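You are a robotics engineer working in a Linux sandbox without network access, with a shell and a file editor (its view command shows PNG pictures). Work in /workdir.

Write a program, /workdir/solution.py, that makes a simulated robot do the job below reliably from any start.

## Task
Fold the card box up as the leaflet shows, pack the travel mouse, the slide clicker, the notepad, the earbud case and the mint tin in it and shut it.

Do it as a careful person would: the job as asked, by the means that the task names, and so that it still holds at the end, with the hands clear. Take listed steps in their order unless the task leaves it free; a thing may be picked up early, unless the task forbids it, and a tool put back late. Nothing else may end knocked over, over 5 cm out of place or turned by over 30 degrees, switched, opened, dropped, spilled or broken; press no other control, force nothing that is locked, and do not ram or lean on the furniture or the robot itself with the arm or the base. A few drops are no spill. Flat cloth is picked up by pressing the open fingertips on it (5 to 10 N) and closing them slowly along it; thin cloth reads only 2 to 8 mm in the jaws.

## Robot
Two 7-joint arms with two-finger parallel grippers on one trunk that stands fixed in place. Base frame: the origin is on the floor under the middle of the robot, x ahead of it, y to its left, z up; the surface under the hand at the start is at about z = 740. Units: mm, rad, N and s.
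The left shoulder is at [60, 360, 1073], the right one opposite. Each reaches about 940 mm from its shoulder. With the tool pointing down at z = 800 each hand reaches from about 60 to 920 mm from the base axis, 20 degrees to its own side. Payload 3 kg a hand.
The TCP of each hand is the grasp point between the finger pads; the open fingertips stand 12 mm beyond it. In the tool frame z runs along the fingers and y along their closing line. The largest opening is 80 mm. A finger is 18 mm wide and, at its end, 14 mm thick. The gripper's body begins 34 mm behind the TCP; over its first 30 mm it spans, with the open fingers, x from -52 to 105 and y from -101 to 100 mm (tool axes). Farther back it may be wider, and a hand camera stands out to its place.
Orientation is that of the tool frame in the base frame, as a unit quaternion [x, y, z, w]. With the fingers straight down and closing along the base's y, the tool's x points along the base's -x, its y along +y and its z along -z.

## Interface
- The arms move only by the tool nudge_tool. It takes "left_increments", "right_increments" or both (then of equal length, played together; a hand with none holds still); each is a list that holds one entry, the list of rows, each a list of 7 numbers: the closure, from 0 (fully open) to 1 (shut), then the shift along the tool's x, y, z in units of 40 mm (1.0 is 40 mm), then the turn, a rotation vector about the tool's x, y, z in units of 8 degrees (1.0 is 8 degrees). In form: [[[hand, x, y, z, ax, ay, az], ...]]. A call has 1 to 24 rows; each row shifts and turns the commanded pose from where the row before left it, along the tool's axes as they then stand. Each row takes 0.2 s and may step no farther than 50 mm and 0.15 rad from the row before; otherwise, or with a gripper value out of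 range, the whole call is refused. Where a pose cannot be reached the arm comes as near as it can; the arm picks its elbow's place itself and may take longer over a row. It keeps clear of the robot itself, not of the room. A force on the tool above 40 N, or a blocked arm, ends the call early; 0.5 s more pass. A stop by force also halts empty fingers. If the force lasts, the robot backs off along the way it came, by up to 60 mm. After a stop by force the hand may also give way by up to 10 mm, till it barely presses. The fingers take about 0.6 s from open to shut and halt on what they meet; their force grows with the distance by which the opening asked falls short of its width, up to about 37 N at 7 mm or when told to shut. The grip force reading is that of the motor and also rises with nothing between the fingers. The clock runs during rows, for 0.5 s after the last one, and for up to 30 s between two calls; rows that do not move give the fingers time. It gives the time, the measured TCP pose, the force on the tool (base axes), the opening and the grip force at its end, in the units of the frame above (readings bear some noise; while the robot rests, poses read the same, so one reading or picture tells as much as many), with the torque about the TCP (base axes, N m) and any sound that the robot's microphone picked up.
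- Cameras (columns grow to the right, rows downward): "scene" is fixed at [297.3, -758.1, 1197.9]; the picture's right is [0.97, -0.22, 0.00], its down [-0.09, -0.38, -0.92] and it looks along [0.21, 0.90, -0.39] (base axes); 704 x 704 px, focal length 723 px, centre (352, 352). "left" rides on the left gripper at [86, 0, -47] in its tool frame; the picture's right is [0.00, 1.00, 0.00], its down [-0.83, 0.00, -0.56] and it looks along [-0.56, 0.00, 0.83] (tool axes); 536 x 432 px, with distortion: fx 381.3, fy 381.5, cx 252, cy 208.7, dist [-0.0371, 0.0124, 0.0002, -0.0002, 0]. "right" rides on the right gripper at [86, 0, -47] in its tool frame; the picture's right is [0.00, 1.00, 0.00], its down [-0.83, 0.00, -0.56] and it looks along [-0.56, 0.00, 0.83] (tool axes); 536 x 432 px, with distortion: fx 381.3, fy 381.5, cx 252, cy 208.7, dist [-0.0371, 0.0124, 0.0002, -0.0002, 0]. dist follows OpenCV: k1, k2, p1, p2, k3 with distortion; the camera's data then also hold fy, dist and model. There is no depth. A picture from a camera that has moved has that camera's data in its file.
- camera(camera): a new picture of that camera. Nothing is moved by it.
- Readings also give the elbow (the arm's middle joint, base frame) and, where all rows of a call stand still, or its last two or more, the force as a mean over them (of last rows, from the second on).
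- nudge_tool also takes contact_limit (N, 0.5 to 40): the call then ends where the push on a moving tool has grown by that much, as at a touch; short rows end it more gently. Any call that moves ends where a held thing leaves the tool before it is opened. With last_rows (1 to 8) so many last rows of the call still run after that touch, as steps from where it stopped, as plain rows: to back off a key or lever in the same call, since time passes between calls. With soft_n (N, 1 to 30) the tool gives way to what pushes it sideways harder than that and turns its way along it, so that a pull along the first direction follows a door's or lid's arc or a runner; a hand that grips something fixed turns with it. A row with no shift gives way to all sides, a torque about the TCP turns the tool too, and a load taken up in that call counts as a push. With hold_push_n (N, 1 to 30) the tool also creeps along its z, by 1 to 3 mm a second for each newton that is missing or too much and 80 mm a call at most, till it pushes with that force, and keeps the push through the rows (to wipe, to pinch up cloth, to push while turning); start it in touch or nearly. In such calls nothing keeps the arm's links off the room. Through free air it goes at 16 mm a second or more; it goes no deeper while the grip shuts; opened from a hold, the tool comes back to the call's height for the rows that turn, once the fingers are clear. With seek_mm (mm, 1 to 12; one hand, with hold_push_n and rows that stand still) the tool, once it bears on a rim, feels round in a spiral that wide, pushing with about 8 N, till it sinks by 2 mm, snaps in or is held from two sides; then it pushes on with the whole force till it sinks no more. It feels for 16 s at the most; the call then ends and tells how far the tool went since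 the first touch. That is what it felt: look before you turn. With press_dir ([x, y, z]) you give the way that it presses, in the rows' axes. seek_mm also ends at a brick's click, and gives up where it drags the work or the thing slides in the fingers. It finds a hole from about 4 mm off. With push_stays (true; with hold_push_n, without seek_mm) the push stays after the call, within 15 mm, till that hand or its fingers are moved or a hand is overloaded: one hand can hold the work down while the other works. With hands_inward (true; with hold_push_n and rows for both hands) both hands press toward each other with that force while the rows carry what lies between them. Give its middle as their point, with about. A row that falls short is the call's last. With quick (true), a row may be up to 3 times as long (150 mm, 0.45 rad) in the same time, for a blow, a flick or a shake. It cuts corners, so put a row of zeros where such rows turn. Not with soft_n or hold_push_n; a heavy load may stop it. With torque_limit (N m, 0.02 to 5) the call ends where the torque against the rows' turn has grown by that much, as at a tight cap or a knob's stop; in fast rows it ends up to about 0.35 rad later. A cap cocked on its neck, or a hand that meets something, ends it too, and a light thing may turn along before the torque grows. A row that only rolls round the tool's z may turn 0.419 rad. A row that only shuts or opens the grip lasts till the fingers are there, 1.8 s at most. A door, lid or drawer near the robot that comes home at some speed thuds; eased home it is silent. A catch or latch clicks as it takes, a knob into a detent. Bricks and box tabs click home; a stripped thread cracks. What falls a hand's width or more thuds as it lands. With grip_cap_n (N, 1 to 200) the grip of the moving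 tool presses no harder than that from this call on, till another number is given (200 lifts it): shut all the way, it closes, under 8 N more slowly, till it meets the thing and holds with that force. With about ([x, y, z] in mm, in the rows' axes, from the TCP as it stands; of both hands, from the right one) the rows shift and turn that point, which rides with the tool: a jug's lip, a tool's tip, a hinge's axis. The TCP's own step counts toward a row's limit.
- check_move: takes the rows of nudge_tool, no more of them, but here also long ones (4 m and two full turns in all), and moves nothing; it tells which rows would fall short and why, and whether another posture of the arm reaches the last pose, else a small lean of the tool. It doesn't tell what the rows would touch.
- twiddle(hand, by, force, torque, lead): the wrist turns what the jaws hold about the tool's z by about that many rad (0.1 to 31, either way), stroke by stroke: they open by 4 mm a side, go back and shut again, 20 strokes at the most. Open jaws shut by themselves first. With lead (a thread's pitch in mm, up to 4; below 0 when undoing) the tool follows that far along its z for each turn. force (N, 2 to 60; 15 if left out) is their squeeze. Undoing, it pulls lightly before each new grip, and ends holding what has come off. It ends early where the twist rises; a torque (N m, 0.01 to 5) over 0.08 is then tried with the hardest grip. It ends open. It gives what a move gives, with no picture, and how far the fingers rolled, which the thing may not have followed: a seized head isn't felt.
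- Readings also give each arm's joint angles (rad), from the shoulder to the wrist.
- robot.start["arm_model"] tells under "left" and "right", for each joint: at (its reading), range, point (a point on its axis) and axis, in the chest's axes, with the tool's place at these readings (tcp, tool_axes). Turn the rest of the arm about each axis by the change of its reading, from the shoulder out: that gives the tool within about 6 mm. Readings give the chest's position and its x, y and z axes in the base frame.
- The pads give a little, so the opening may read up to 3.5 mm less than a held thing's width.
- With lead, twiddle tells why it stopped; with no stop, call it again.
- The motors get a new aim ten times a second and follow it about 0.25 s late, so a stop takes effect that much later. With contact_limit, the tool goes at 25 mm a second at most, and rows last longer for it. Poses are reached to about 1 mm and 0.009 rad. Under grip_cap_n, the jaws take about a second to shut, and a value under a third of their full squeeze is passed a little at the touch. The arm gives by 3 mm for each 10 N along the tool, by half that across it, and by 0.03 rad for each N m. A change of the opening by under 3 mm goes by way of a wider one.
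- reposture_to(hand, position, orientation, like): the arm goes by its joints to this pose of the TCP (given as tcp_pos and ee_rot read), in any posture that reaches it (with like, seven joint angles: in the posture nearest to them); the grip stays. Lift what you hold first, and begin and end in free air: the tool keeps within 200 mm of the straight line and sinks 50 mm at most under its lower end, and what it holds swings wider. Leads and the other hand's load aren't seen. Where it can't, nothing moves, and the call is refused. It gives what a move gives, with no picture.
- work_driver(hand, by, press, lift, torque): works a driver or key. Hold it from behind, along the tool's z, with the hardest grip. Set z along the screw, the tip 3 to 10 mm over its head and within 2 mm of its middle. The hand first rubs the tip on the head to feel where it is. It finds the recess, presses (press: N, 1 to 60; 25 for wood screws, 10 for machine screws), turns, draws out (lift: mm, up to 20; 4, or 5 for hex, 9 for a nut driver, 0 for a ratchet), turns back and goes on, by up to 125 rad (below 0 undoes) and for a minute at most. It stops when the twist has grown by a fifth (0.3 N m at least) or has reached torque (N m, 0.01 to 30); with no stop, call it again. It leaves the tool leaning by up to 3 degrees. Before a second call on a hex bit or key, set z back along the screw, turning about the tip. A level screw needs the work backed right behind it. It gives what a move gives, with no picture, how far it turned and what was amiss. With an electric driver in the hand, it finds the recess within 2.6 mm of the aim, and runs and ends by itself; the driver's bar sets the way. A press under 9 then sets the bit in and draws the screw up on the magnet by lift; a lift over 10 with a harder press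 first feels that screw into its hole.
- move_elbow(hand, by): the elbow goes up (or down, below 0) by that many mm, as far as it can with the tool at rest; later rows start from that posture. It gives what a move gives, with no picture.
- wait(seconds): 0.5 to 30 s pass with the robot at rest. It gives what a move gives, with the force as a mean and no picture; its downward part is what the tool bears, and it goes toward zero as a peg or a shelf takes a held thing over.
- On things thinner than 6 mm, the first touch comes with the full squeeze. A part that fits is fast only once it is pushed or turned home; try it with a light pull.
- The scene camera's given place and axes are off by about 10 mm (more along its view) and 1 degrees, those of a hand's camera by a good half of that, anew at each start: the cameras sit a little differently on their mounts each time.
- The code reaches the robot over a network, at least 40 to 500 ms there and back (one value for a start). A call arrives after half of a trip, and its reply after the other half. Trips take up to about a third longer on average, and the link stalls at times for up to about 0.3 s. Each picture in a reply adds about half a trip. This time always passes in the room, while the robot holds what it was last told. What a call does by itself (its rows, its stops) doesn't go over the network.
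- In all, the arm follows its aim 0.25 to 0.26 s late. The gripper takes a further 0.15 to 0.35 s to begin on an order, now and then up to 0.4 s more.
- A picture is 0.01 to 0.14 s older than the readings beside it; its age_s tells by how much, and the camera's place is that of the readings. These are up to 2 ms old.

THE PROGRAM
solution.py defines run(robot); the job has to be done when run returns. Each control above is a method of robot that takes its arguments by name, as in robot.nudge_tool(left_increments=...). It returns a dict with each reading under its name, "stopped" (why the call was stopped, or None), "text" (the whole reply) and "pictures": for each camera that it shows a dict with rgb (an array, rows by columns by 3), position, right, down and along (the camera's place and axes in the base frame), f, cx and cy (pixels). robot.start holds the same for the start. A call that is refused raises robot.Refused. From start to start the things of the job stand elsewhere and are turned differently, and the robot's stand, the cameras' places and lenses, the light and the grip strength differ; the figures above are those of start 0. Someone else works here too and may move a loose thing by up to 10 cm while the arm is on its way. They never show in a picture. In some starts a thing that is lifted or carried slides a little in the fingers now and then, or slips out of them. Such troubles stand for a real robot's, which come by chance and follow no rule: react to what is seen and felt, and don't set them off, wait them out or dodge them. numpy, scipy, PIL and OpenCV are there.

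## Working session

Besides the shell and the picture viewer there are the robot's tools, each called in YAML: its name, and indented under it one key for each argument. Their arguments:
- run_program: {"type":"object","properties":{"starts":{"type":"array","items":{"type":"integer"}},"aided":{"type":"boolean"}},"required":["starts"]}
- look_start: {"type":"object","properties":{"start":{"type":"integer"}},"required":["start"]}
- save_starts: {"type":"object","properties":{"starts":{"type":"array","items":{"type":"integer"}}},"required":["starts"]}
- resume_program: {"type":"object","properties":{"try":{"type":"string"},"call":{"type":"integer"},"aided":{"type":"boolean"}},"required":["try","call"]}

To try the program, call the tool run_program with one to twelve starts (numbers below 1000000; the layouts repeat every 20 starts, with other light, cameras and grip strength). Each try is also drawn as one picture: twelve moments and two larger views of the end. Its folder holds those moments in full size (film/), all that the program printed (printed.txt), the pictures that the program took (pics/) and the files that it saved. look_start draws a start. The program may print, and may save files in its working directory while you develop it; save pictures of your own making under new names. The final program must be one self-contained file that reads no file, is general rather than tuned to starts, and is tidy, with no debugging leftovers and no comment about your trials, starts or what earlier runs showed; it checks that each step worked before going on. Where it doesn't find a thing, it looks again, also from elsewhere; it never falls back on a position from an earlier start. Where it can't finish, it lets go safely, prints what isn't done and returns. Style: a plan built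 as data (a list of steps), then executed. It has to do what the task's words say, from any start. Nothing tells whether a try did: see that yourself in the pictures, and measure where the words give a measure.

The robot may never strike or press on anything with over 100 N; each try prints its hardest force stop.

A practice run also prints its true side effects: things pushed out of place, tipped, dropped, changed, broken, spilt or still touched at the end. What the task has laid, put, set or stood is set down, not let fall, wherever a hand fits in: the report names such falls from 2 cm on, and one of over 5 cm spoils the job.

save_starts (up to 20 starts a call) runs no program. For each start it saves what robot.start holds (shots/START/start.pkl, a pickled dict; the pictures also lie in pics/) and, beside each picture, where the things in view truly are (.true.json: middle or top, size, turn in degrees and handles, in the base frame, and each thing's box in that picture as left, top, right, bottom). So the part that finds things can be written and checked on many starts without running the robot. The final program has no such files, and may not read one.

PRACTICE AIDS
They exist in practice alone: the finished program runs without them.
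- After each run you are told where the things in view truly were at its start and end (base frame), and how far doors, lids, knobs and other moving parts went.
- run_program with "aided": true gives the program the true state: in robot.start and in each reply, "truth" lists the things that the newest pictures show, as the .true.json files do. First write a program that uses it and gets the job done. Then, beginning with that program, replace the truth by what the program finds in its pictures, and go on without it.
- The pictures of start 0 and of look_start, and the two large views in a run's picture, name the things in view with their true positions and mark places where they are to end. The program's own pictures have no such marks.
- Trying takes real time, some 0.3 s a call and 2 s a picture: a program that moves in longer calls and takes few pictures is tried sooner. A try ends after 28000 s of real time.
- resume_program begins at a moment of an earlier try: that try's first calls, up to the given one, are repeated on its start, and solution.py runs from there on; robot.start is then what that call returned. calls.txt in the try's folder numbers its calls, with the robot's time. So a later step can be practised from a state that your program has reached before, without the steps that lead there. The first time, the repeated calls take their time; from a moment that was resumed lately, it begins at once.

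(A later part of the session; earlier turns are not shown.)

```bash
cd /workdir; cat src/b_sight.py
```

```text
# ---------------------------------------------------------------- pictures

def ramp(value, low, high):
    return np.clip((value - low) / (high - low), 0, 1)


def resample(loop, spacing):
    """Points along a closed polygon, about `spacing` apart, with the unit vectors of their sides."""
    sides = np.roll(loop, -1, 0) - loop
    lengths = np.linalg.norm(sides, axis=1)
    ends = np.cumsum(lengths)
    along = np.arange(spacing / 2, ends[-1], spacing)
    side = np.searchsorted(ends, along)
    direction = sides[side] / lengths[side, None]
    return loop[side] + direction * (along - ends[side] + lengths[side])[:, None], direction


class Lens:
    """What is learnt about a hand's camera: how it sits on its mount, and how it shows grey."""

    def __init__(self):
        self.mount = np.zeros(6)        # turn (degrees) and shift, in the camera's axes
        self.grey = None

    def learn_grey(self, rgb):
        pixels = cv2.blur(rgb, (5, 5))[::4, ::4].reshape(-1, 3)
        pixels = pixels[(pixels[:, 1] > np.median(pixels[:, 1])) & (pixels.max(1) < 245)]
        tints = np.log(pixels / pixels[:, 1:2])
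        tint = vec(0.02, 0, -0.12)
        for radius in (0.2, 0.15, 0.12, 0.1, 0.08):
            near = np.linalg.norm(tints - tint, axis=1) < radius
            tint = np.median(tints[near], 0) if near.any() else tint
        self.grey = np.exp(tint).astype(np.float32)


class View:
    """A hand camera's picture, white-balanced, with the means to project into it."""

    def __init__(self, picture, lens, hand):
        self.camera, self.lens, self.hand = picture, lens, hand
        rgb = picture['rgb'].astype(np.float32) + 2
        if lens.grey is None:
            lens.learn_grey(rgb)
        self.sharp = cv2.GaussianBlur(rgb, (0, 0), 0.7) / lens.grey
        self.soft = np.log(cv2.GaussianBlur(rgb, (0, 0), 1.2) / lens.grey)
        self.maps = {}
        self.free = np.ones(rgb.shape[:2], np.float32)
        for side in (-1, 1):
            finger = [(x, side * (hand.gap / 2 + y), z) for x in (-11, 11)
                      for y, z in ((-2, 14), (17, 14), (-2, -30), (45, -30))]
            corners = self.project(Frame(hand.p, hand.R).point(finger))
            cv2.fillConvexPoly(self.free, cv2.convexHull(corners.astype(np.int32)), 0)

    def frame(self, mount=None):
        mount = self.lens.mount if mount is None else mount
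        axes = np.column_stack([self.camera[k] for k in ('right', 'down', 'along')])
        return Frame(self.camera['position'] + axes @ mount[3:], axes @ from_rotvec(np.radians(mount[:3])))

    def project(self, points, mount=None):
        c = self.camera
        p = self.frame(mount).local(points)
        depth = np.maximum(p[..., 2], 5)
        x, y = p[..., 0] / depth, p[..., 1] / depth
        k1, k2, p1, p2, k3 = c.get('dist', np.zeros(5))
        r2 = np.minimum(x * x + y * y, 1.5)
        radial = 1 + r2 * (k1 + r2 * (k2 + r2 * k3))
        x, y = (x * radial + 2 * p1 * x * y + p2 * (r2 + 2 * x * x),
                y * radial + 2 * p2 * x * y + p1 * (r2 + 2 * y * y))
        return np.stack([c['cx'] + c['f'] * x, c['cy'] + c.get('fy', c['f']) * y], -1)

    def onto(self, points, height):
        """Where the rays through these points meet the level plane at `height`."""
        eye = self.frame().origin
        return eye + (points - eye) * ((height - eye[2]) / np.minimum(points[..., 2:] - eye[2], -1))

    @staticmethod
    def sample(image, uv):
        uv = np.asarray(uv, np.float32)
        values = cv2.remap(image, uv.reshape(-1, uv.shape[-2], 2), None, cv2.INTER_LINEAR)
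        return values.reshape(uv.shape[:-1])

    def hue(self, name):
        """Two images for a colour: one with its sharp edges, one that steps by about 1 onto it."""
        if name not in self.maps:
            r, g, b = cv2.split(self.sharp)
            red, light, blue = cv2.split(self.soft)
            red, blue = red - light, blue - light
            self.maps[name] = {
                'card': lambda: (r - b, ramp(red, 0.05, 0.11) * ramp(-blue, 0.08, 0.18) * ramp(blue - 2 * -red, -0.55, -0.4)),
                'blue': lambda: (b - r, ramp(blue - red, 0.15, 0.45)),
                'yellow': lambda: (g - b, ramp(-blue - 2 * red, 0.25, 0.55)),
                'green': lambda: (g - r, ramp(-red, 0.08, 0.25) * ramp(-blue, -0.25, -0.15)),
                'black': lambda: (-g, -light / 0.7),
                'white': lambda: (b, (light + blue) / 0.3),
            }[name]()
        return self.maps[name]

    def plan(self, image, corner, cells, cell, height):
        """The image laid out on a level plane (rows along x), and which of its cells are seen."""
        x, y = np.meshgrid(*(corner[k] + cell * np.arange(cells[k]) for k in (0, 1)), indexing='ij')
        uv = self.project(np.dstack([x, y, np.full(x.shape, height)]))
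        return self.sample(image, uv), self.sample(self.free, uv) > 0.99


# ---------------------------------------------------------------- shapes

SPACING = 3.0                   # between the points of an outline
Fit = namedtuple('Fit', 'share length doubt')       # of the visible outline matched; errors of the state


class Shape:
    """A body of known form and colour. Its state is x, y, yaw, the height it rests at, and any fold angles."""

    tolerance = 2.5             # pixels

    def __init__(self, colour, state):
        self.colour, self.state = colour, np.array(state, float)

    @property
    def frame(self):
        return self.parts(self.state)[0]

    def parts(self, state):
        return [Frame(vec(state[0], state[1], state[3]), rot(UP, state[2]))]

    def faces(self, eye):
        """The polygons that make up the shape as seen from `eye`, one for each part, in that part's axes."""
        raise NotImplementedError

    def rim(self, view):
        """Points on the visible outline: their parts, places on them, pixels and outward normals."""
        frames, rows = self.parts(self.state), []
        body = np.zeros(view.free.shape, np.float32)
        for part, face in enumerate(self.faces(view.frame().origin)):
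            local, direction = resample(face, SPACING)
            uv = view.project(frames[part].point(local))
            tangent = view.project(frames[part].point(local + 0.5 * direction)) - uv
            normal = tangent[:, ::-1] * (1, -1) / (np.linalg.norm(tangent, axis=1)[:, None] + 1e-9)
            normal *= np.sign(cv2.contourArea(uv.astype(np.float32), oriented=True))
            cv2.fillPoly(body, [np.round(uv * 8).astype(np.int32)], 1, shift=3)
            rows.append((np.full(len(uv), part), local, uv, normal, np.linalg.norm(tangent, axis=1)))
        part, local, uv, normal, length = (np.concatenate(column) for column in zip(*rows))
        across = uv[:, None] + normal[:, None] * np.array([-4.0, 3, 6, 9])[:, None]
        keep = (view.sample(body, across)[:, 1:].max(1) < 0.1) & (view.sample(view.free, across).min(1) > 0.99) & (length > 0.1)
        return part[keep], local[keep], uv[keep], normal[keep]

    def match(self, view, reach):
        """Pair the outline with the nearest edges of the shape's colour, up to `reach` pixels off."""
        part, local, uv, normal = self.rim(view)
        if not len(uv):
            return part, local, uv, normal, np.zeros(0, bool)
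        offsets = np.arange(-reach - 4.0, reach + 5)
        across = uv[:, None] + normal[:, None] * offsets[:, None]
        sharp, like = (view.sample(image, across) for image in view.hue(self.colour))
        free = view.sample(view.free, across) > 0.99
        slope = sharp[:, 2:-4] - sharp[:, 4:-2]
        true_edge = (like[:, :-8] + like[:, 1:-7] - like[:, 7:-1] - like[:, 8:] > 0.9) & free[:, :-8] & free[:, 8:]
        true_edge &= (slope[:, 1:-1] >= slope[:, :-2]) & (slope[:, 1:-1] > slope[:, 2:])
        merit = slope[:, 1:-1] * true_edge * np.exp(-0.5 * (offsets[4:-4] / reach) ** 2)
        best, each = merit.argmax(1), np.arange(len(uv))
        before, peak, after = (slope[each, best + k] for k in range(3))
        fraction = np.clip(0.5 * (before - after) / np.minimum(before - 2 * peak + after, -1e-6), -1, 1)
        edge = uv + normal * (offsets[4:-4][best] + fraction)[:, None]
        return part, local, edge, normal, merit.max(1) > 0

    def place(self, state, part, local):
        frames = self.parts(state)
        axes, origins = np.array([f.axes for f in frames]), np.array([f.origin for f in frames])
        return np.einsum('nij,nj->ni', axes[part], local) + origins[part]

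    def fit(self, views, spread, reaches=(16, 10, 6, 4, 3), calibrate=False):
        """Move the state, within its `spread`, till the outline lies on the edges in the views.

        With `calibrate` the cameras' mounts are fitted too.
        """
        lenses = list({id(view.lens): view.lens for view in views}.values()) if calibrate else []
        size = len(self.state)
        prior = np.concatenate([self.state] + [np.zeros(6) for _ in lenses])
        spread = np.concatenate([spread] + [(0.7, 0.7, 0.7, 6, 6, 6) for _ in lenses])
        values = np.concatenate([self.state] + [lens.mount for lens in lenses])
        free = np.flatnonzero(spread)

        def misfit(values):
            mounts = {id(lens): values[size + 6 * k:size + 6 * k + 6] for k, lens in enumerate(lenses)}
            return np.concatenate([
                ((view.project(self.place(values[:size], part[ok], local[ok]), mounts.get(id(view.lens))) - edge[ok]) * normal[ok]).sum(1)
                for view, (part, local, edge, normal, ok) in zip(views, matches)])

        for reach in reaches:
            matches = [self.match(view, reach) for view in views]
            error = misfit(values)
            slopes = np.column_stack([(misfit(values + 0.05 * np.eye(len(values))[k]) - error) / 0.05 for k in free])
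            change = np.zeros(len(free))
            for scale in (1.0, 0.5, 0.3, 0.25):
                weight = 0.25 / (1 + ((error + slopes @ change) / max(1.0, scale * reach)) ** 2) ** 2
                normal_matrix = (slopes.T * weight) @ slopes + np.diag(spread[free] ** -2.0)
                change = np.linalg.solve(normal_matrix, (prior - values)[free] / spread[free] ** 2 - (slopes.T * weight) @ error)
            values[free] += change
            self.state = values[:size].copy()
            for k, lens in enumerate(lenses):
                lens.mount = values[size + 6 * k:size + 6 * k + 6].copy()
        doubt = np.zeros(len(values))
        doubt[free] = np.sqrt(np.diag(np.linalg.inv(normal_matrix)))
        matched = (np.abs(misfit(values)) < self.tolerance).sum()
        return Fit(matched / max(sum(len(match[0]) for match in matches), 1), matched * SPACING, doubt[:size])

    def search(self, view, radius, turns, cell, count=1):
        """The states near the present one that best cover patches of the shape's colour, each with its merit."""
        present, height, found = self.state.copy(), self.state[3], []
        half = int(self.size / cell) + 8
        wide = int(radius / cell)
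        like, seen = view.plan(view.hue(self.colour)[1], present[:2] - (wide + half) * cell, [2 * (wide + half) + 1] * 2, cell, height)
        if self.colour in ('black', 'white'):
            like = like - np.median(like[seen]) if seen.any() else like
        else:
            like = cv2.morphologyEx(like, cv2.MORPH_CLOSE, np.ones((15, 15))) if self.colour == 'green' else like
        like = ((np.clip(like, 0, 1) * 2 - 1) * seen).astype(np.float32)
        for turn in turns:
            self.state[2] = present[2] + turn
            body = np.zeros((2 * half + 1,) * 2, np.float32)
            for frame, face in zip(self.parts(self.state), self.faces(view.frame().origin)):
                cells = (view.onto(frame.point(face), height)[:, :2] - present[:2]) / cell + half
                cv2.fillPoly(body, [np.round(cells[:, ::-1] * 8).astype(np.int32)], 1, shift=3)
            ring = cv2.dilate(body, np.ones((9, 9))) - body
            found.append(cv2.matchTemplate(like, body / body.sum() - ring / ring.sum(), cv2.TM_CCORR))
        self.state = present
        found, states = np.array(found), []
        for _ in range(count):
            k, i, j = np.unravel_index(found.argmax(), found.shape)
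            move = np.r_[(i - wide) * cell, (j - wide) * cell, turns[k], np.zeros(len(present) - 3)]
            states.append((found[k, i, j], present + move))
            found[:, max(i - 8, 0):i + 9, max(j - 8, 0):j + 9] = -np.inf
        return states


class Solid(Shape):
    """A block whose corners are rounded with three radii."""

    def __init__(self, colour, extent, radii, table):
        super().__init__(colour, [0, 0, 0, table])
        self.extent, radii = np.array(extent, float), np.array(radii, float)
        rays = np.array([(cosd(a) * cosd(e), sind(a) * cosd(e), sind(e))
                         for a in np.arange(7.5, 360, 15) for e in (-80, -50, -25, -5, 5, 25, 50, 80)])
        self.points = np.sign(rays) * (self.extent / 2 - radii) + rays * radii + UP * self.extent[2] / 2
        self.size = 1.5 * np.linalg.norm(self.points, axis=1).max()
        self.turns = np.zeros(1) if np.all(2 * radii[:2] == extent[0]) else np.arange(0.0, 180, 12)

    def faces(self, eye):
        eye = self.frame.local(eye)
        flat = (self.points - eye)[:, :2] / np.maximum(eye[2] - self.points[:, 2:], 1)
        return [self.points[cv2.convexHull(flat.astype(np.float32), returnPoints=False)[:, 0]]]

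    def settle(self, view, reaches=(14, 10, 7, 5, 4)):
        """Fit the thing to a view; returns the share of its whole outline that was matched."""
        fit = self.fit([view], np.array([20, 20, 20 * self.turns.any(), 0]), reaches)
        face = self.faces(view.frame().origin)[0]
        return fit.length / np.linalg.norm(face - np.roll(face, 1, 0), axis=1).sum()

    def spot(self, views, centres, radius, allowed=lambda place: True):
        """Look for the thing round the centres and move it to where it fits best; returns how well."""
        best, best_state = 0.0, self.state
        for view in views:
            found = []
            for centre in centres:
                self.state = np.array([*centre[:2], 0, best_state[3]])
                found += self.search(view, radius, self.turns, 3.0, 3)
            found = [(merit, state) for merit, state in found if allowed(state[:2])]
            for _, self.state in sorted(found, key=lambda pair: -pair[0])[:4]:
                share = self.settle(view)
                if share > best:
                    best, best_state = share, self.state
        self.state = best_state
        return best


# ---------------------------------------------------------------- the blank

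Panel = namedtuple('Panel', 'parent crease out length outline')


def mirrored(half):
    return half + [(-x, y) for x, y in half[::-1]]


def blank_panels():
    """The blank as it lies flat: each panel's parent, a point of its crease, its direction, length and outline."""
    panels = {
        'floor': Panel(None, None, None, None, mirrored([(96.5, -81.5), (96.5, 81.3)])),
        'front wall': Panel('floor', vec(0, -81.5), -EY, 49.9, mirrored([(98, -131.4), (98, -81.5)])),
        'wall top': Panel('front wall', vec(0, -131.4), -EY, 6.0, mirrored([(93.7, -137.4), (94, -131.4)])),
        'inner wall': Panel('wall top', vec(0, -137.4), -EY, 48.1, mirrored(
            [(35.4, -184.3), (37.4, -187.3), (68.4, -187.3), (71, -184.3), (90.8, -184.3), (93.6, -137.4)])),
        'back wall': Panel('floor', vec(0, 81.3), EY, 49.2, mirrored([(96, 81.3), (96, 130.5)])),
        'lid': Panel('back wall', vec(0, 130.5), EY, 152.5, mirrored([(92.7, 130.5), (92.7, 284)])),
        'lid flap': Panel('lid', vec(0, 283), EY, 40.0, mirrored([(87.2, 283.7), (75.3, 324.6)])),
    }
    for name, s in (('near', -1), ('far', 1)):
        for part, parent, crease, out, length, outline in (
                ('side', 'floor', (96.5, 0), s * EX, 48.5, [(96.5, -79.8), (145.2, -79.8), (145.2, 79.8), (96.5, 79.8)]),
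                ('front ear', name + ' side', (96.5, -79.8), -EY, 58.0,
                 [(99.5, -79.8), (99.5, -138.1), (133.3, -138.1), (143.3, -118.1), (143.3, -79.8)]),
                ('back ear', name + ' side', (96.5, 79.8), EY, 55.0,
                 [(99.5, 79.8), (99.5, 134.7), (133.3, 134.7), (143.3, 115), (143.3, 79.8)]),
                ('wing', 'lid', (92.5, 215), s * EX, 40.5,
                 [(92.5, 136.7), (100.3, 138.5), (108.6, 144.2), (116.2, 152.6), (124.9, 166.2), (132.7, 182.4),
                  (132.8, 261.1), (92.5, 277)])):
            panels[f'{name} {part}'] = Panel(parent, vec(s * crease[0], crease[1]), out, length,
                                             [(s * x, y) for x, y in outline])
    return panels


PANELS = blank_panels()
FOLD = {name: k + 3 for k, name in enumerate(PANELS) if k}


class Box(Shape):
    """The card box at any stage of folding."""

    size = 360.0

    def __init__(self, x, y, table):
        super().__init__('card', [x, y, 0, table] + [0] * len(FOLD))

    def __getitem__(self, panel):
        return self.state[FOLD[panel]]

    def __setitem__(self, panel, angle):
        self.state[FOLD[panel]] = angle

    def parts(self, state):
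        frames = {'floor': super().parts(state)[0]}
        for name, k in FOLD.items():
            panel = PANELS[name]
            axis = vec(panel.out[1], -panel.out[0])
            frames[name] = frames[panel.parent].tipped(axis, panel.crease + UP * CARD / 2, state[k])
        return list(frames.values())

    def faces(self, eye):
        return [np.array([(x, y, CARD * (frame.local(eye)[2] > CARD / 2)) for x, y in panel.outline])
                for frame, panel in zip(self.parts(self.state), PANELS.values())]


# ---------------------------------------------------------------- the table

LEAFLET = vec(193, 420, 265)     # its depth, width and height as it leans
MAP_CORNER, MAP_CELLS, MAP_CELL = np.array([120.0, -600.0]), (470, 680), 2.0


def along_lines(steps, slope):
    """Shear a map so that its lines x = x0 + slope * y become rows."""
    shifts = np.round(slope * (MAP_CORNER[1] / MAP_CELL + np.arange(steps.shape[1]))).astype(int)
    return np.take_along_axis(steps, np.clip(np.arange(len(steps))[:, None] + shifts, 0, len(steps) - 1), 0)


def table_maps(view, table):
    """Maps of the table's plane: brightness against the table's own, likeness to card, and what is seen."""
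    light, seen = view.plan(view.soft[..., 2], MAP_CORNER, MAP_CELLS, MAP_CELL, table)
    red, _ = view.plan(view.soft[..., 0], MAP_CORNER, MAP_CELLS, MAP_CELL, table)
    card, _ = view.plan(view.hue('card')[1], MAP_CORNER, MAP_CELLS, MAP_CELL, table)
    grey = seen & (np.abs(red - light) < 0.1) & (light > np.log(45))
    level = np.median(light[grey]) if grey.any() else 0.0
    return light - level, card, cv2.erode(seen.astype(np.uint8), np.ones((13, 1))) > 0


def ahead(image, cells):
    """The map as it is some cells farther from the robot, averaged over four cells."""
    return np.roll(cv2.blur(image, (1, 4)), -cells, 0)


def find_table_edge(views, table):
    """A point and the direction (degrees from y) of the edge where the dark floor gives way to the table."""
    steps = 0
    for view in views:
        light, _, seen = table_maps(view, table)
        top = ramp(light, -0.65, -0.3)
        steps = np.maximum(steps, np.maximum(ahead(top, 3) - ahead(top, -1) - ahead(top, -12), 0) * seen)
    merit, x, slope = max((rows.max(), rows.argmax(), slope) for slope in np.arange(-0.1, 0.101, 0.005)
                          for rows in [along_lines(steps, slope).sum(1)])
    if merit * MAP_CELL < 150:
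        raise Hitch("the table's edge was not found")
    return Frame(vec(MAP_CORNER[0] + (x + 0.5) * MAP_CELL, 0, table), rot(UP, -np.degrees(np.arctan(slope))))


def find_leaflet(views, table, beyond):
    """The middle and the axes of the foot of the leaflet: a bright edge with a shadow before it."""
    total, count = 0, 0
    for view in views:
        light, card, seen = table_maps(view, table)
        step = np.clip(ahead(light, 4) - ahead(light, -2), 0, 0.4) * ramp(ahead(light, 4), -0.15, 0.05)
        seen &= ahead(card, -3) < 0.3
        total, count = total + (step - 0.12) * seen, count + seen
    steps = (total / np.maximum(count, 1)).astype(np.float32)
    steps[:int((beyond - MAP_CORNER[0]) / MAP_CELL)] = 0
    found = []
    for slope in np.arange(-0.3, 0.301, 0.01):
        cells = int(LEAFLET[1] / MAP_CELL / np.hypot(1, slope))
        sums = cv2.boxFilter(along_lines(steps, slope), -1, (cells, 1), normalize=False, borderType=cv2.BORDER_CONSTANT)
        i, j = np.unravel_index(sums.argmax(), sums.shape)
        x, y = MAP_CORNER + MAP_CELL * np.array([i, j])
        found.append((sums.max() * MAP_CELL, x + slope * y, y, slope))
    merit, x, y, slope = max(found)
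    if merit < 15:
        raise Hitch('the leaflet was not found')
    return Frame(vec(x, y, table), rot(UP, -np.degrees(np.arctan(slope))))
```

```bash
cd /workdir; cat dev/m.py
```

```text
import numpy as np
from scipy.spatial.transform import Rotation as Rot
from PIL import Image
np.set_printoptions(precision=1,suppress=True,linewidth=200)
HANDS=('left','right'); UP=np.array([0,0,1.])
def R_of(q): return Rot.from_quat(q).as_matrix()
def unit(v):
    v=np.array(v,float); return v/np.linalg.norm(v)
def frame(z,x):
    z=unit(z); x=np.array(x,float); x=unit(x-z*(x@z))
    return np.column_stack([x,np.cross(z,x),z])
def rot(axis,deg): return Rot.from_rotvec(unit(axis)*np.radians(deg)).as_matrix()
def sind(a): return np.sin(np.radians(a))
def cosd(a): return np.cos(np.radians(a))
def v3(v): return np.array([v[0],v[1],0.])
class Stop(Exception): pass
class Rig:
    def __init__(s,robot):
        s.r=robot; s.last=robot.start; s.T={}; s.note(robot.start)
        s.arm={h:Arm(s,h) for h in HANDS}
    def note(s,r):
        for t in r.get('truth') or []: s.T[t['name'].replace('card box ','')]=t
    def call(s,name,**k):
        s.last=getattr(s.r,name)(**k); s.note(s.last); return s.last
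    def shot(s,c):
        r=s.r.camera(camera=c); s.note(r); return r['pictures'][c]
    def fix(s):
        bx=s.T['card box']; s.yaw=bx['yaw']; s.Rb=rot(UP,s.yaw); s.o=np.array([*bx['centre'][:2],740.])
    def W(s,p): return s.o+s.Rb@np.array(p,float)
    def L(s,p): return s.Rb.T@(np.array(p)-s.o)
    def ang(s,n): return s.T[n]['now'] if n in s.T else None
    def angles(s,tag=''):
        b=s.T['card box']
        print('   BOX',tag,'t=%.0f'%s.last['t'],b['centre'],b['yaw'],b['tilt'],{k:t['now'] for k,t in s.T.items() if 'now' in t and abs(t['now'])>1})
    def extra(s):
        return ' | '.join(l for l in s.last['text'].split('\n') if not l.startswith(('t:','left_','right_','chest','stopped in','stops so')) and 'joints allow' not in l)[:160]
class Arm:
    def __init__(s,rig,h):
        s.b=rig; s.h=h; s.gap_aim=80 if s.gap>78 else (0 if rig.last[h+'_grip_force']>5 else s.gap); s.sync()
    pos=property(lambda s:np.array(s.b.last[s.h+'_tcp_pos']))
    ori=property(lambda s:R_of(s.b.last[s.h+'_ee_rot']))
    gap=property(lambda s:s.b.last[s.h+'_finger_gap'])
    F=property(lambda s:np.array(s.b.last.get(s.h+'_mean force',s.b.last[s.h+'_ft_force'])))
    M=property(lambda s:np.array(s.b.last[s.h+'_wrist_torque']))
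    q=property(lambda s:np.array(s.b.last[s.h+'_joint angles']))
    def sync(s): s.p,s.R=s.pos,s.ori
    def rows(s,way,step,ang):
        p0,R0=s.p,s.R; rows=[]
        for w in way:
            p,R=np.array(w[0],float),w[1]
            if len(w)>2: s.gap_aim=w[2]
            rv=Rot.from_matrix(R0.T@R).as_rotvec()
            n=int(max(1,np.ceil(np.linalg.norm(p-p0)/step),np.ceil(np.linalg.norm(rv)/ang))); Rc=R0
            for i in range(n):
                rows.append([float(v) for v in [1-s.gap_aim/80,*(Rc.T@((p-p0)/n)/40),*(rv/n/np.radians(8))]])
                Rc=Rc@Rot.from_rotvec(rv/n).as_matrix()
            p0,R0=p,R
        return rows
    def go(s,way,gap=None,step=45,ang=0.14,rest=0,ok=False,again=3,**kw):
        if gap is not None: s.gap_aim=gap
        rows=s.rows(way,step,ang)+[[1-s.gap_aim/80,0,0,0,0,0,0]]*rest
        for i in range(0,len(rows),24):
            r=s.b.call('nudge_tool',**{s.h+'_increments':[rows[i:i+24]]},**kw)
            if r['stopped']: break
        s.p,s.R=np.array(way[-1][0],float),way[-1][1]
        if r['stopped'] or s.b.extra(): print('  !',s.h,(r['stopped'] or '')[:70],s.b.extra(),'err',s.pos-s.p)
        if r['stopped'] and 'left the tool' in r['stopped'] and again:
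            s.sync(); k=int(np.argmin([np.linalg.norm(np.array(w[0])-s.p) for w in way]))
            return s.go(way[min(k+1,len(way)-1):],gap,step,ang,rest,ok,again-1,**kw)
        if r['stopped'] or 'out of reach' in r['text']:
            s.sync()
            if not ok: raise Stop
        return r['stopped']
    def grip(s,gap,rest=0,**kw): return s.go([(s.p,s.R)],gap,rest=rest,**kw)
    def shift(s,d,**kw): return s.go([(s.p+np.array(d,float),s.R)],**kw)
    def travel(s,p,R,gap=None,z=860):
        """Up, across while turning the short way that the wrist allows, down."""
        s.sync(); p=np.array(p,float); top=max(z,p[2]); a=np.array([*s.p[:2],max(s.p[2],top)]); c=np.array([*p[:2],top])
        sh=np.array([60,360 if s.h=='left' else -360]); sg=1 if s.h=='left' else -1
        def head(p,R):
            az=np.degrees(np.arctan2(p[1]-sh[1],p[0]-sh[0])); hd=np.degrees(np.arctan2(-R[1,0],-R[0,0]))
            q7=(sg*(hd-az)+45+180)%360-180-45
            return az+sg*q7
        h0,h1=head(s.p,s.R),head(p,R); down=lambda h:rot(UP,h)@frame([0,0,-1],[-1,0,0])
        t0=Rot.from_matrix(down(h0).T@s.R).as_rotvec(); t1=Rot.from_matrix(down(h1).T@R).as_rotvec()
        n=int(max(1,np.ceil(abs(h1-h0)/30)))
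        way=[(a,s.R,s.gap_aim)] if a[2]-s.p[2]>3 else []
        g=s.gap_aim if gap is None else gap
        way+=[(a+(c-a)*u,down(h0+(h1-h0)*u)@Rot.from_rotvec(t0+(t1-t0)*u).as_matrix(),g) for u in np.linspace(0,1,n+1)[1:]]
        if top-p[2]>1: way.append((p,R,g))
        s.go(way); s.sync()
    def park(s):
        s.travel([420,480,1000] if s.h=='left' else [400,-250,1020],frame([0,0,-1],[-1,0,0]),80)
class Crease:
    def __init__(s,b,name,H,out,cam,length):
        s.b=b; s.name=name; s.H=v3(H); s.out=v3(out); s.cam=v3(cam); s.len=length; s.ax=np.cross(s.out,UP)
    def at(s,x,z,tau): return (s.b.W(s.H+s.out*x+UP*z), s.b.Rb@rot(s.ax,tau)@frame([0,0,-1],s.cam))
    def on(s,r,phi,tau,pen=0): return s.at(r*cosd(phi),1.5+r*sind(phi)-pen,tau)
    def ledge(s,x,z,tau,g): return s.at(x-cosd(tau)*g/2+6*sind(tau),z-sind(tau)*g/2-6*cosd(tau),tau)
    def st(s,a,tag):
        b=s.b; o=b.Rb@s.out; t=b.T.get(s.name); p=b.L(a.pos)-s.H
        pv=(b.L(t['pivot'])-s.H) if t else np.zeros(3); y=a.ori[:,1]*np.sign(a.ori[:,1]@o)
        tip=b.L(a.pos+12.2*a.ori[:,2]+y*a.gap/2)-s.H
        print('  %s %-6s phi %s gap %.1f grip %.0f F %.1f %.1f M %.2f tau %.1f tcp %.1f %.1f otip %.1f %.2f piv %.1f %.0f'%(s.name,tag,b.ang(s.name),a.gap,b.last[a.h+'_grip_force'],a.F@o,a.F[2],a.M@(b.Rb@s.ax),np.degrees(np.arcsin(y[2])),p@s.out,p[2],tip@s.out,tip[2],pv@s.out,pv[2]))
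def pin(a,at,cam,pen=11,lean=0):
    b=a.b; R=b.Rb@rot(np.cross(v3(cam),UP),lean)@frame([0,0,-1],v3(cam)); p=b.W([*at,3])-R[:,2]*12
    a.travel(p+UP*30,R,80); a.go([(p+UP*4,R)]); a.go([(p-UP*pen,R)],step=2.5,rest=2); print('  pin',a.F)
def ear(a,sx,sy,flip,top=150,hold=2,r=44,z=36):
    b=a.b; name=('left ' if sx<0 else 'right ')+('front' if sy<0 else 'back')+' ear'; side=('left' if sx<0 else 'right')+' side'
    def at(psi):
        e=np.array([-sx*sind(psi),sy*cosd(psi),0])
        return (b.W(np.array([sx*97.5,sy*79.8,z])+e*r),b.Rb@frame([0,0,-1],e*flip))
    def st(tag): print('  ',name,tag,b.ang(name),'side',b.ang(side),'F',b.Rb.T@a.F,'Mz',a.M[2],'gap',a.gap,'box',b.L(b.T['card box']['centre']),b.T['card box']['yaw'],'q7 %.2f'%a.q[6])
    p,R=at(-5); a.travel(p+UP*40,R,40); b.shot(a.h); a.go([(p,R)],step=15); a.grip(0,grip_cap_n=200); st('held')
    a.go([at(f) for f in np.linspace(-5,120,17)[1:]],rest=1); st('120')
    a.go([at(f) for f in np.linspace(120,top,5)[1:]],rest=1); st('top')
    if hold: b.call('wait',seconds=hold)
    a.go([at(f) for f in np.linspace(top,90,9)[1:]],rest=1); st('back')
    a.grip(30); st('open'); a.shift(UP*40); st('SET')
def slide(a,x,y,cam=(0,-1)):
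    b=a.b; pin(a,(0,0),cam,pen=4); b.fix()
    d=np.array([x,y,740])-b.o; a.go([(a.p+d*u,a.R) for u in (.04,.12,.88,.96,1)],step=8,rest=1); a.shift(UP*30); b.fix()
def hook(a,c,x,z0,z1,tau=-17):
    """Bring the top of the outer pad under the flap's edge and lift it."""
    a.travel(*c.ledge(x+14,z0+45,tau,80),80)
    a.go([c.ledge(x+14,z0,tau,80)],step=15); c.st(a,'beside')
    a.go([c.ledge(x-7,z0,tau,80),c.ledge(x-7,z1,tau,80)],step=8); c.st(a,'hooked')
def clasp(a,c):
    a.grip(0,grip_cap_n=200); c.st(a,'clasp')
    if a.gap<1.2: raise Stop
def seat(a,c,tau=-17):
    """Lower the held flap until its crease bears on the table; returns the grasp's distance from the crease."""
    b=a.b; a.sync(); a.go([(a.p-UP*45,a.R)],step=5,contact_limit=7,ok=True); c.st(a,'seat')
    r=(b.L(a.pos)[2]-1.5)/cosd(tau); p=b.L(a.pos)-c.H; b.o=b.o+b.Rb@c.out*(p@c.out-r*cosd(90+tau))
    return r
def raise_flap(a,c,r,top=105,tau=-17):
    b=a.b
    a.go([c.on(r,f,f-90,5) for f in np.linspace(90+tau,top,6)],rest=1); c.st(a,'raised')
    b.call('wait',seconds=2)
    a.go([c.on(r,90,0,-2)]); a.grip(50); b.o=b.o-b.Rb@c.out*13; c.st(a,'open')
def fold(a,c,f0=53,top=148,hold=3,over=14,t0=-28):
    """Take the raised flap by its edge, turn it over and press it down."""
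    b=a.b; E=np.array([c.len*cosd(f0),1.5+c.len*sind(f0)]); u=np.array([-sind(t0),cosd(t0)]); y=np.array([cosd(t0),sind(t0)])
    t=E+u*(12.2-over)-y*3
    a.go([(a.p+UP*20,a.R,50),(*c.at(*(t+u*16),t0),50),(*c.at(*(t+u*16),t0),32),c.at(*t,t0)],step=10,rest=1); c.st(a,'about')
    a.grip(0); c.st(a,'shut')
    a.shift(UP*12); r=seat(a,c,t0); print('   r',r)
    tmax=np.degrees(np.arctan2(r+34,101)-np.arcsin(4/np.hypot(r+34,101)))
    a.go([c.on(r,f,f-90,np.interp(f,[66,100],[3,8])) for f in np.linspace(90+t0,90+tmax,11)[1:]],rest=1); c.st(a,'over')
    a.grip(0,1,grip_cap_n=12)
    tau=lambda f:tmax-(f-90-tmax)*0.45
    for f in np.linspace(90+tmax,top,4)[1:]:
        a.go([c.on(r,f,tau(f),10)],step=3,rest=2); c.st(a,'top%d'%f)
    if hold: b.call('wait',seconds=hold)
    a.go([c.on(r,f,min(tau(f),f-90),np.interp(f,[100,top],[0,8])) for f in np.linspace(top,92,9)[1:]],rest=1,ok=True); c.st(a,'back')
    a.grip(30,grip_cap_n=200); c.st(a,'SET')
def hold_wall(a,c,r):
    p,R=c.on(r,90,0)
    if np.linalg.norm(a.pos-p)>60: a.travel(p+UP*45,R,30)
    else: a.go([(a.p+UP*15,a.R),(p+UP*15,R)],30)
    a.sync(); a.go([(p,R)],30,step=15); a.grip(0,grip_cap_n=200)
    a.held=(a.b.L(a.p),a.b.Rb.T@a.R)
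def carry(a,x=None,y=None,yaw=None,axis=(1,0,0),pivot=(0,0,0),tilts=(0,)):
    """Move the box that this hand holds: along the table, or tipped about a line."""
    b=a.b; p,R=a.held; o,y0=b.o.copy(),b.yaw; way=[]; pivot=np.array(pivot,float)
    if x is not None:
        for u in np.linspace(0,1,7)[1:]:
            b.o=o+(np.array([x,y,740])-o)*u; b.yaw=y0+(yaw-y0)*u; b.Rb=rot(UP,b.yaw); way.append((b.W(p),b.Rb@R))
    for t in tilts:
        Q=rot(axis,t); way.append((b.W(pivot+Q@(p-pivot)),b.Rb@Q@R))
    a.go(way,step=15,ang=0.07,rest=1)
class Tilted:
    """The box frame turned about a line."""
    def __init__(s,b,axis,pivot,deg): s.b=b; s.Q=rot(axis,deg); s.pv=np.array(pivot,float); s.Rb=b.Rb@s.Q
    def W(s,p): return s.b.W(s.pv+s.Q@(np.array(p,float)-s.pv))
def chain(theta,psi):
    """Place of the inner wall's crease (outward, up), from the front crease."""
    m=(theta+psi)/2
    return np.array([49.9*cosd(theta)+6*cosd(m),1.5+49.9*sind(theta)+6*sind(m)])
def fst(a,tag):
    b=a.b; p=b.L(a.pos); t=b.T['card box']
    print('   front',tag,[b.ang(n) for n in ('front wall','wall top','inner wall')],'ears',b.ang('left front ear'),b.ang('right front ear'),'sides',b.ang('left side'),b.ang('right side'),'back',b.ang('back wall'),'F',b.Rb.T@a.F,'gap',a.gap,'tcp',p,'box',b.L(t['centre']),t['yaw'],t['tilt'],b.extra())
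def roll_in(a,X=0,r=32):
    b=a.b; g=Crease(b,'front wall',(X,-81.5),(0,-1),(-1,0),50)
    def pose(theta,psi,tau,gap=None,pen=0,slack=1,lift=0):
        off=1.5-pen+max(0,14*sind(180+tau-psi))
        c=chain(theta,psi)+r*np.array([cosd(psi),sind(psi)])+off*np.array([sind(psi),-cosd(psi)])
        if gap is None: gap=(1.5+slack-c[0])/cosd(tau)
        t=c+np.array([cosd(tau),sind(tau)])*gap/2+np.array([-sind(tau),cosd(tau)])*12.2
        return (*g.at(t[0],t[1]+lift,tau),float(gap))
    p=pose(50,95,-10,62,-14,lift=45); a.travel(*p); a.go([pose(50,95,-10,62,-14)],step=15); fst(a,'before')
    a.go([pose(*k,62) for k in ((50,95,-10),(61,115,-15),(72,135,-20))],step=10,rest=1); fst(a,'135')
    a.go([pose(*k,62) for k in ((82,155,-25),(85,168,-25))],step=10,rest=1); fst(a,'168')
    a.go([pose(90,180,-25)],step=5,rest=2); fst(a,'180')
    a.go([pose(90,200,-22)],step=5,rest=2); fst(a,'200'); b.shot('scene')
    a.go([pose(90,220,-15)],step=5,rest=2); fst(a,'220')
    a.go([pose(90,238,-8)],step=5,rest=2); fst(a,'238')
    a.go([pose(90,254,0)],step=5,rest=2); fst(a,'254'); b.shot('scene')
    a.go([pose(90,270,0,slack=0)[:2]],0,step=5,rest=3); fst(a,'270')
    a.grip(36); fst(a,'open'); a.shift(UP*60); b.shot('scene'); fst(a,'free')
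def hold_front(a,X=0):
    b=a.b; p,R=b.W([X,-78.5,38]),b.Rb@frame([0,0,-1],[-1,0,0])
    a.travel(p+UP*45,R,40); a.go([(p,R)],step=15); a.grip(0,grip_cap_n=200); a.held=(b.L(a.p),b.Rb.T@a.R)
def lid_pose(b,beta,lam,s,tilt,off=0):
    al=beta+lam; d=np.array([0,cosd(al),sind(al)]); n=np.array([0,-sind(al),cosd(al)])
    c=np.array([0,81.3+49.2*cosd(beta),1.5+49.2*sind(beta)])+d*s-n*(1.5+off)
    z=np.array([0,-sind(tilt),-cosd(tilt)]); x=np.array([0,-cosd(tilt),sind(tilt)])
    return (b.W(c-12.2*z-8.5*np.tanh(8*(n@x))*x),b.Rb@frame(z,x))
def lst(a,tag):
    b=a.b; t=b.T['card box']
    print('   lid',tag,[b.ang(n) for n in ('back wall','lid','lid flap','left lid wing','right lid wing')],'ears',b.ang('left back ear'),b.ang('right back ear'),'top',b.ang('wall top'),'F',b.Rb.T@a.F,'tcp',b.L(a.pos),'box',b.L(t['centre']),t['yaw'],t['tilt'],b.extra())
def otip(c,x,z,tau,g):
    """Pose that puts the inner corner of the outer fingertip at (x, z)."""
    return (*c.at(x-cosd(tau)*g/2-12.2*sind(tau),z-sind(tau)*g/2+12.2*cosd(tau),tau),g)
def push_over(a,c,top,hold,f0=50,r=27,gap=50):
    """Push a raised flap over with the sides of both fingertips."""
    b=a.b; R=b.Rb@frame([0,0,-1],-c.out)
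    P=lambda x,z:(b.W(c.H+c.out*(x+8.5)+UP*(z+12.2)),R)
    arc=lambda f,pen:P(r*cosd(f)+1.5*sind(f),1.5+r*sind(f)-1.5*cosd(f)-pen)
    def st(tag): print('   push',tag,b.ang(c.name),'F',b.Rb.T@a.F,'tcp',b.L(a.pos)-c.H,'piv',b.L(b.T[c.name]['pivot'])-c.H,'lid',b.ang('lid'),b.ang('back wall'))
    x0=c.len*cosd(f0)+10
    a.travel(*P(x0,70),gap); a.go([P(x0,24)],step=15); a.go([arc(90,0)],step=6,rest=1); st(90)
    pen=lambda f:np.interp(f,[90,170],[1,6])
    for lo,hi in ((90,120),(120,145),(145,top)):
        a.go([arc(f,pen(f)) for f in np.linspace(lo,hi,5)[1:]],rest=2,ok=True); st(hi)
    b.call('wait',seconds=hold); st('held')
    a.go([arc(f,pen(f)-2) for f in np.linspace(top,90,9)[1:]]+[P(12,30)],rest=2,ok=True); st('SET')
ITEMS=[('travel mouse',0,54,(-40,33),'Y',0),('slide clicker',0,32,(-34,-30),'Y',0),('notepad',0,50,(53,-21),'Y',0),('earbud case',90,44,(47,40),'X',0),('mint tin',90,42,(50,-21),'Y',20)]
def pack(a,name,turn,w,at,line,on):
    b=a.b; b.shot('scene'); t=b.T[name]; yaw=t['yaw']+turn-90
    yaw=(yaw+90-20)%180-90+20
    R=rot(UP,yaw)@frame([0,0,-1],[-1,0,0]); p=np.array([*t['centre'][:2],740+19.5])
    a.travel(p+UP*50,R,min(80,w+24),z=900); b.shot(a.h); a.go([(p,R)],step=15); F0=a.F; a.grip(0,grip_cap_n=20); a.shift(UP*60,rest=3); print(name,'gap',a.gap,'F',a.F,F0)
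    R=b.Rb@frame([0,0,-1],[-1,0,0] if line=='Y' else [0,-1,0]); p=b.W([*at,3+on+19.5])
    a.travel(p+UP*55,R,z=880); a.go([(p+UP*6,R)],step=15); a.go([(p-UP*3,R)],step=3,contact_limit=3,ok=True); print(' set',b.L(a.pos),a.F)
    a.grip(w+5,rest=1,grip_cap_n=200); a.shift(UP*70); b.shot(a.h); t=b.T[name]; print(' ->',b.L(t['centre']),t['yaw'],t['tilt'],b.L(b.T['card box']['centre']))
def slant(b,y,z,tilt,X=0):
    d=np.array([0,sind(tilt),-cosd(tilt)])
    return (b.W(np.array([X,y,z])-12.2*d),b.Rb@frame(d,[0,np.sign(tilt),0]))
def both(b,wl,wr,rest=1):
    L,R=b.arm['left'],b.arm['right']; rl,rr=L.rows(wl,50,1),R.rows(wr,50,1)
    z=lambda a:[[1-a.gap_aim/80,0,0,0,0,0,0]]*rest
    r=b.call('nudge_tool',left_increments=[rl+z(L)],right_increments=[rr+z(R)])
    L.p,L.R=wl[-1][:2]; R.p,R.R=wr[-1][:2]
    if r['stopped'] or b.extra(): print('  !!',r['stopped'],b.extra())
def lid2(b,gam,roll,press,rear=3):
    d=np.array([0,-cosd(gam),sind(gam)]); n=np.array([0,-sind(gam),-cosd(gam)])
    c=np.array([0,81.3,50.7])+d*(rear+47*abs(sind(roll)))-n*13.7-UP*press
    return (b.W(c),b.Rb@frame(n,rot(n,roll)@d))
def tuck(b,gam,f,r):
    h=np.array([81.3-152.5*cosd(gam),50.7+152.5*sind(gam)]); d=180-gam+f
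    c=h+r*np.array([cosd(d),sind(d)])+1.5*np.array([sind(d),-cosd(d)])-8.5*np.array([cosd(55),sind(55)])
    return slant(b,c[0],c[1],55)
```

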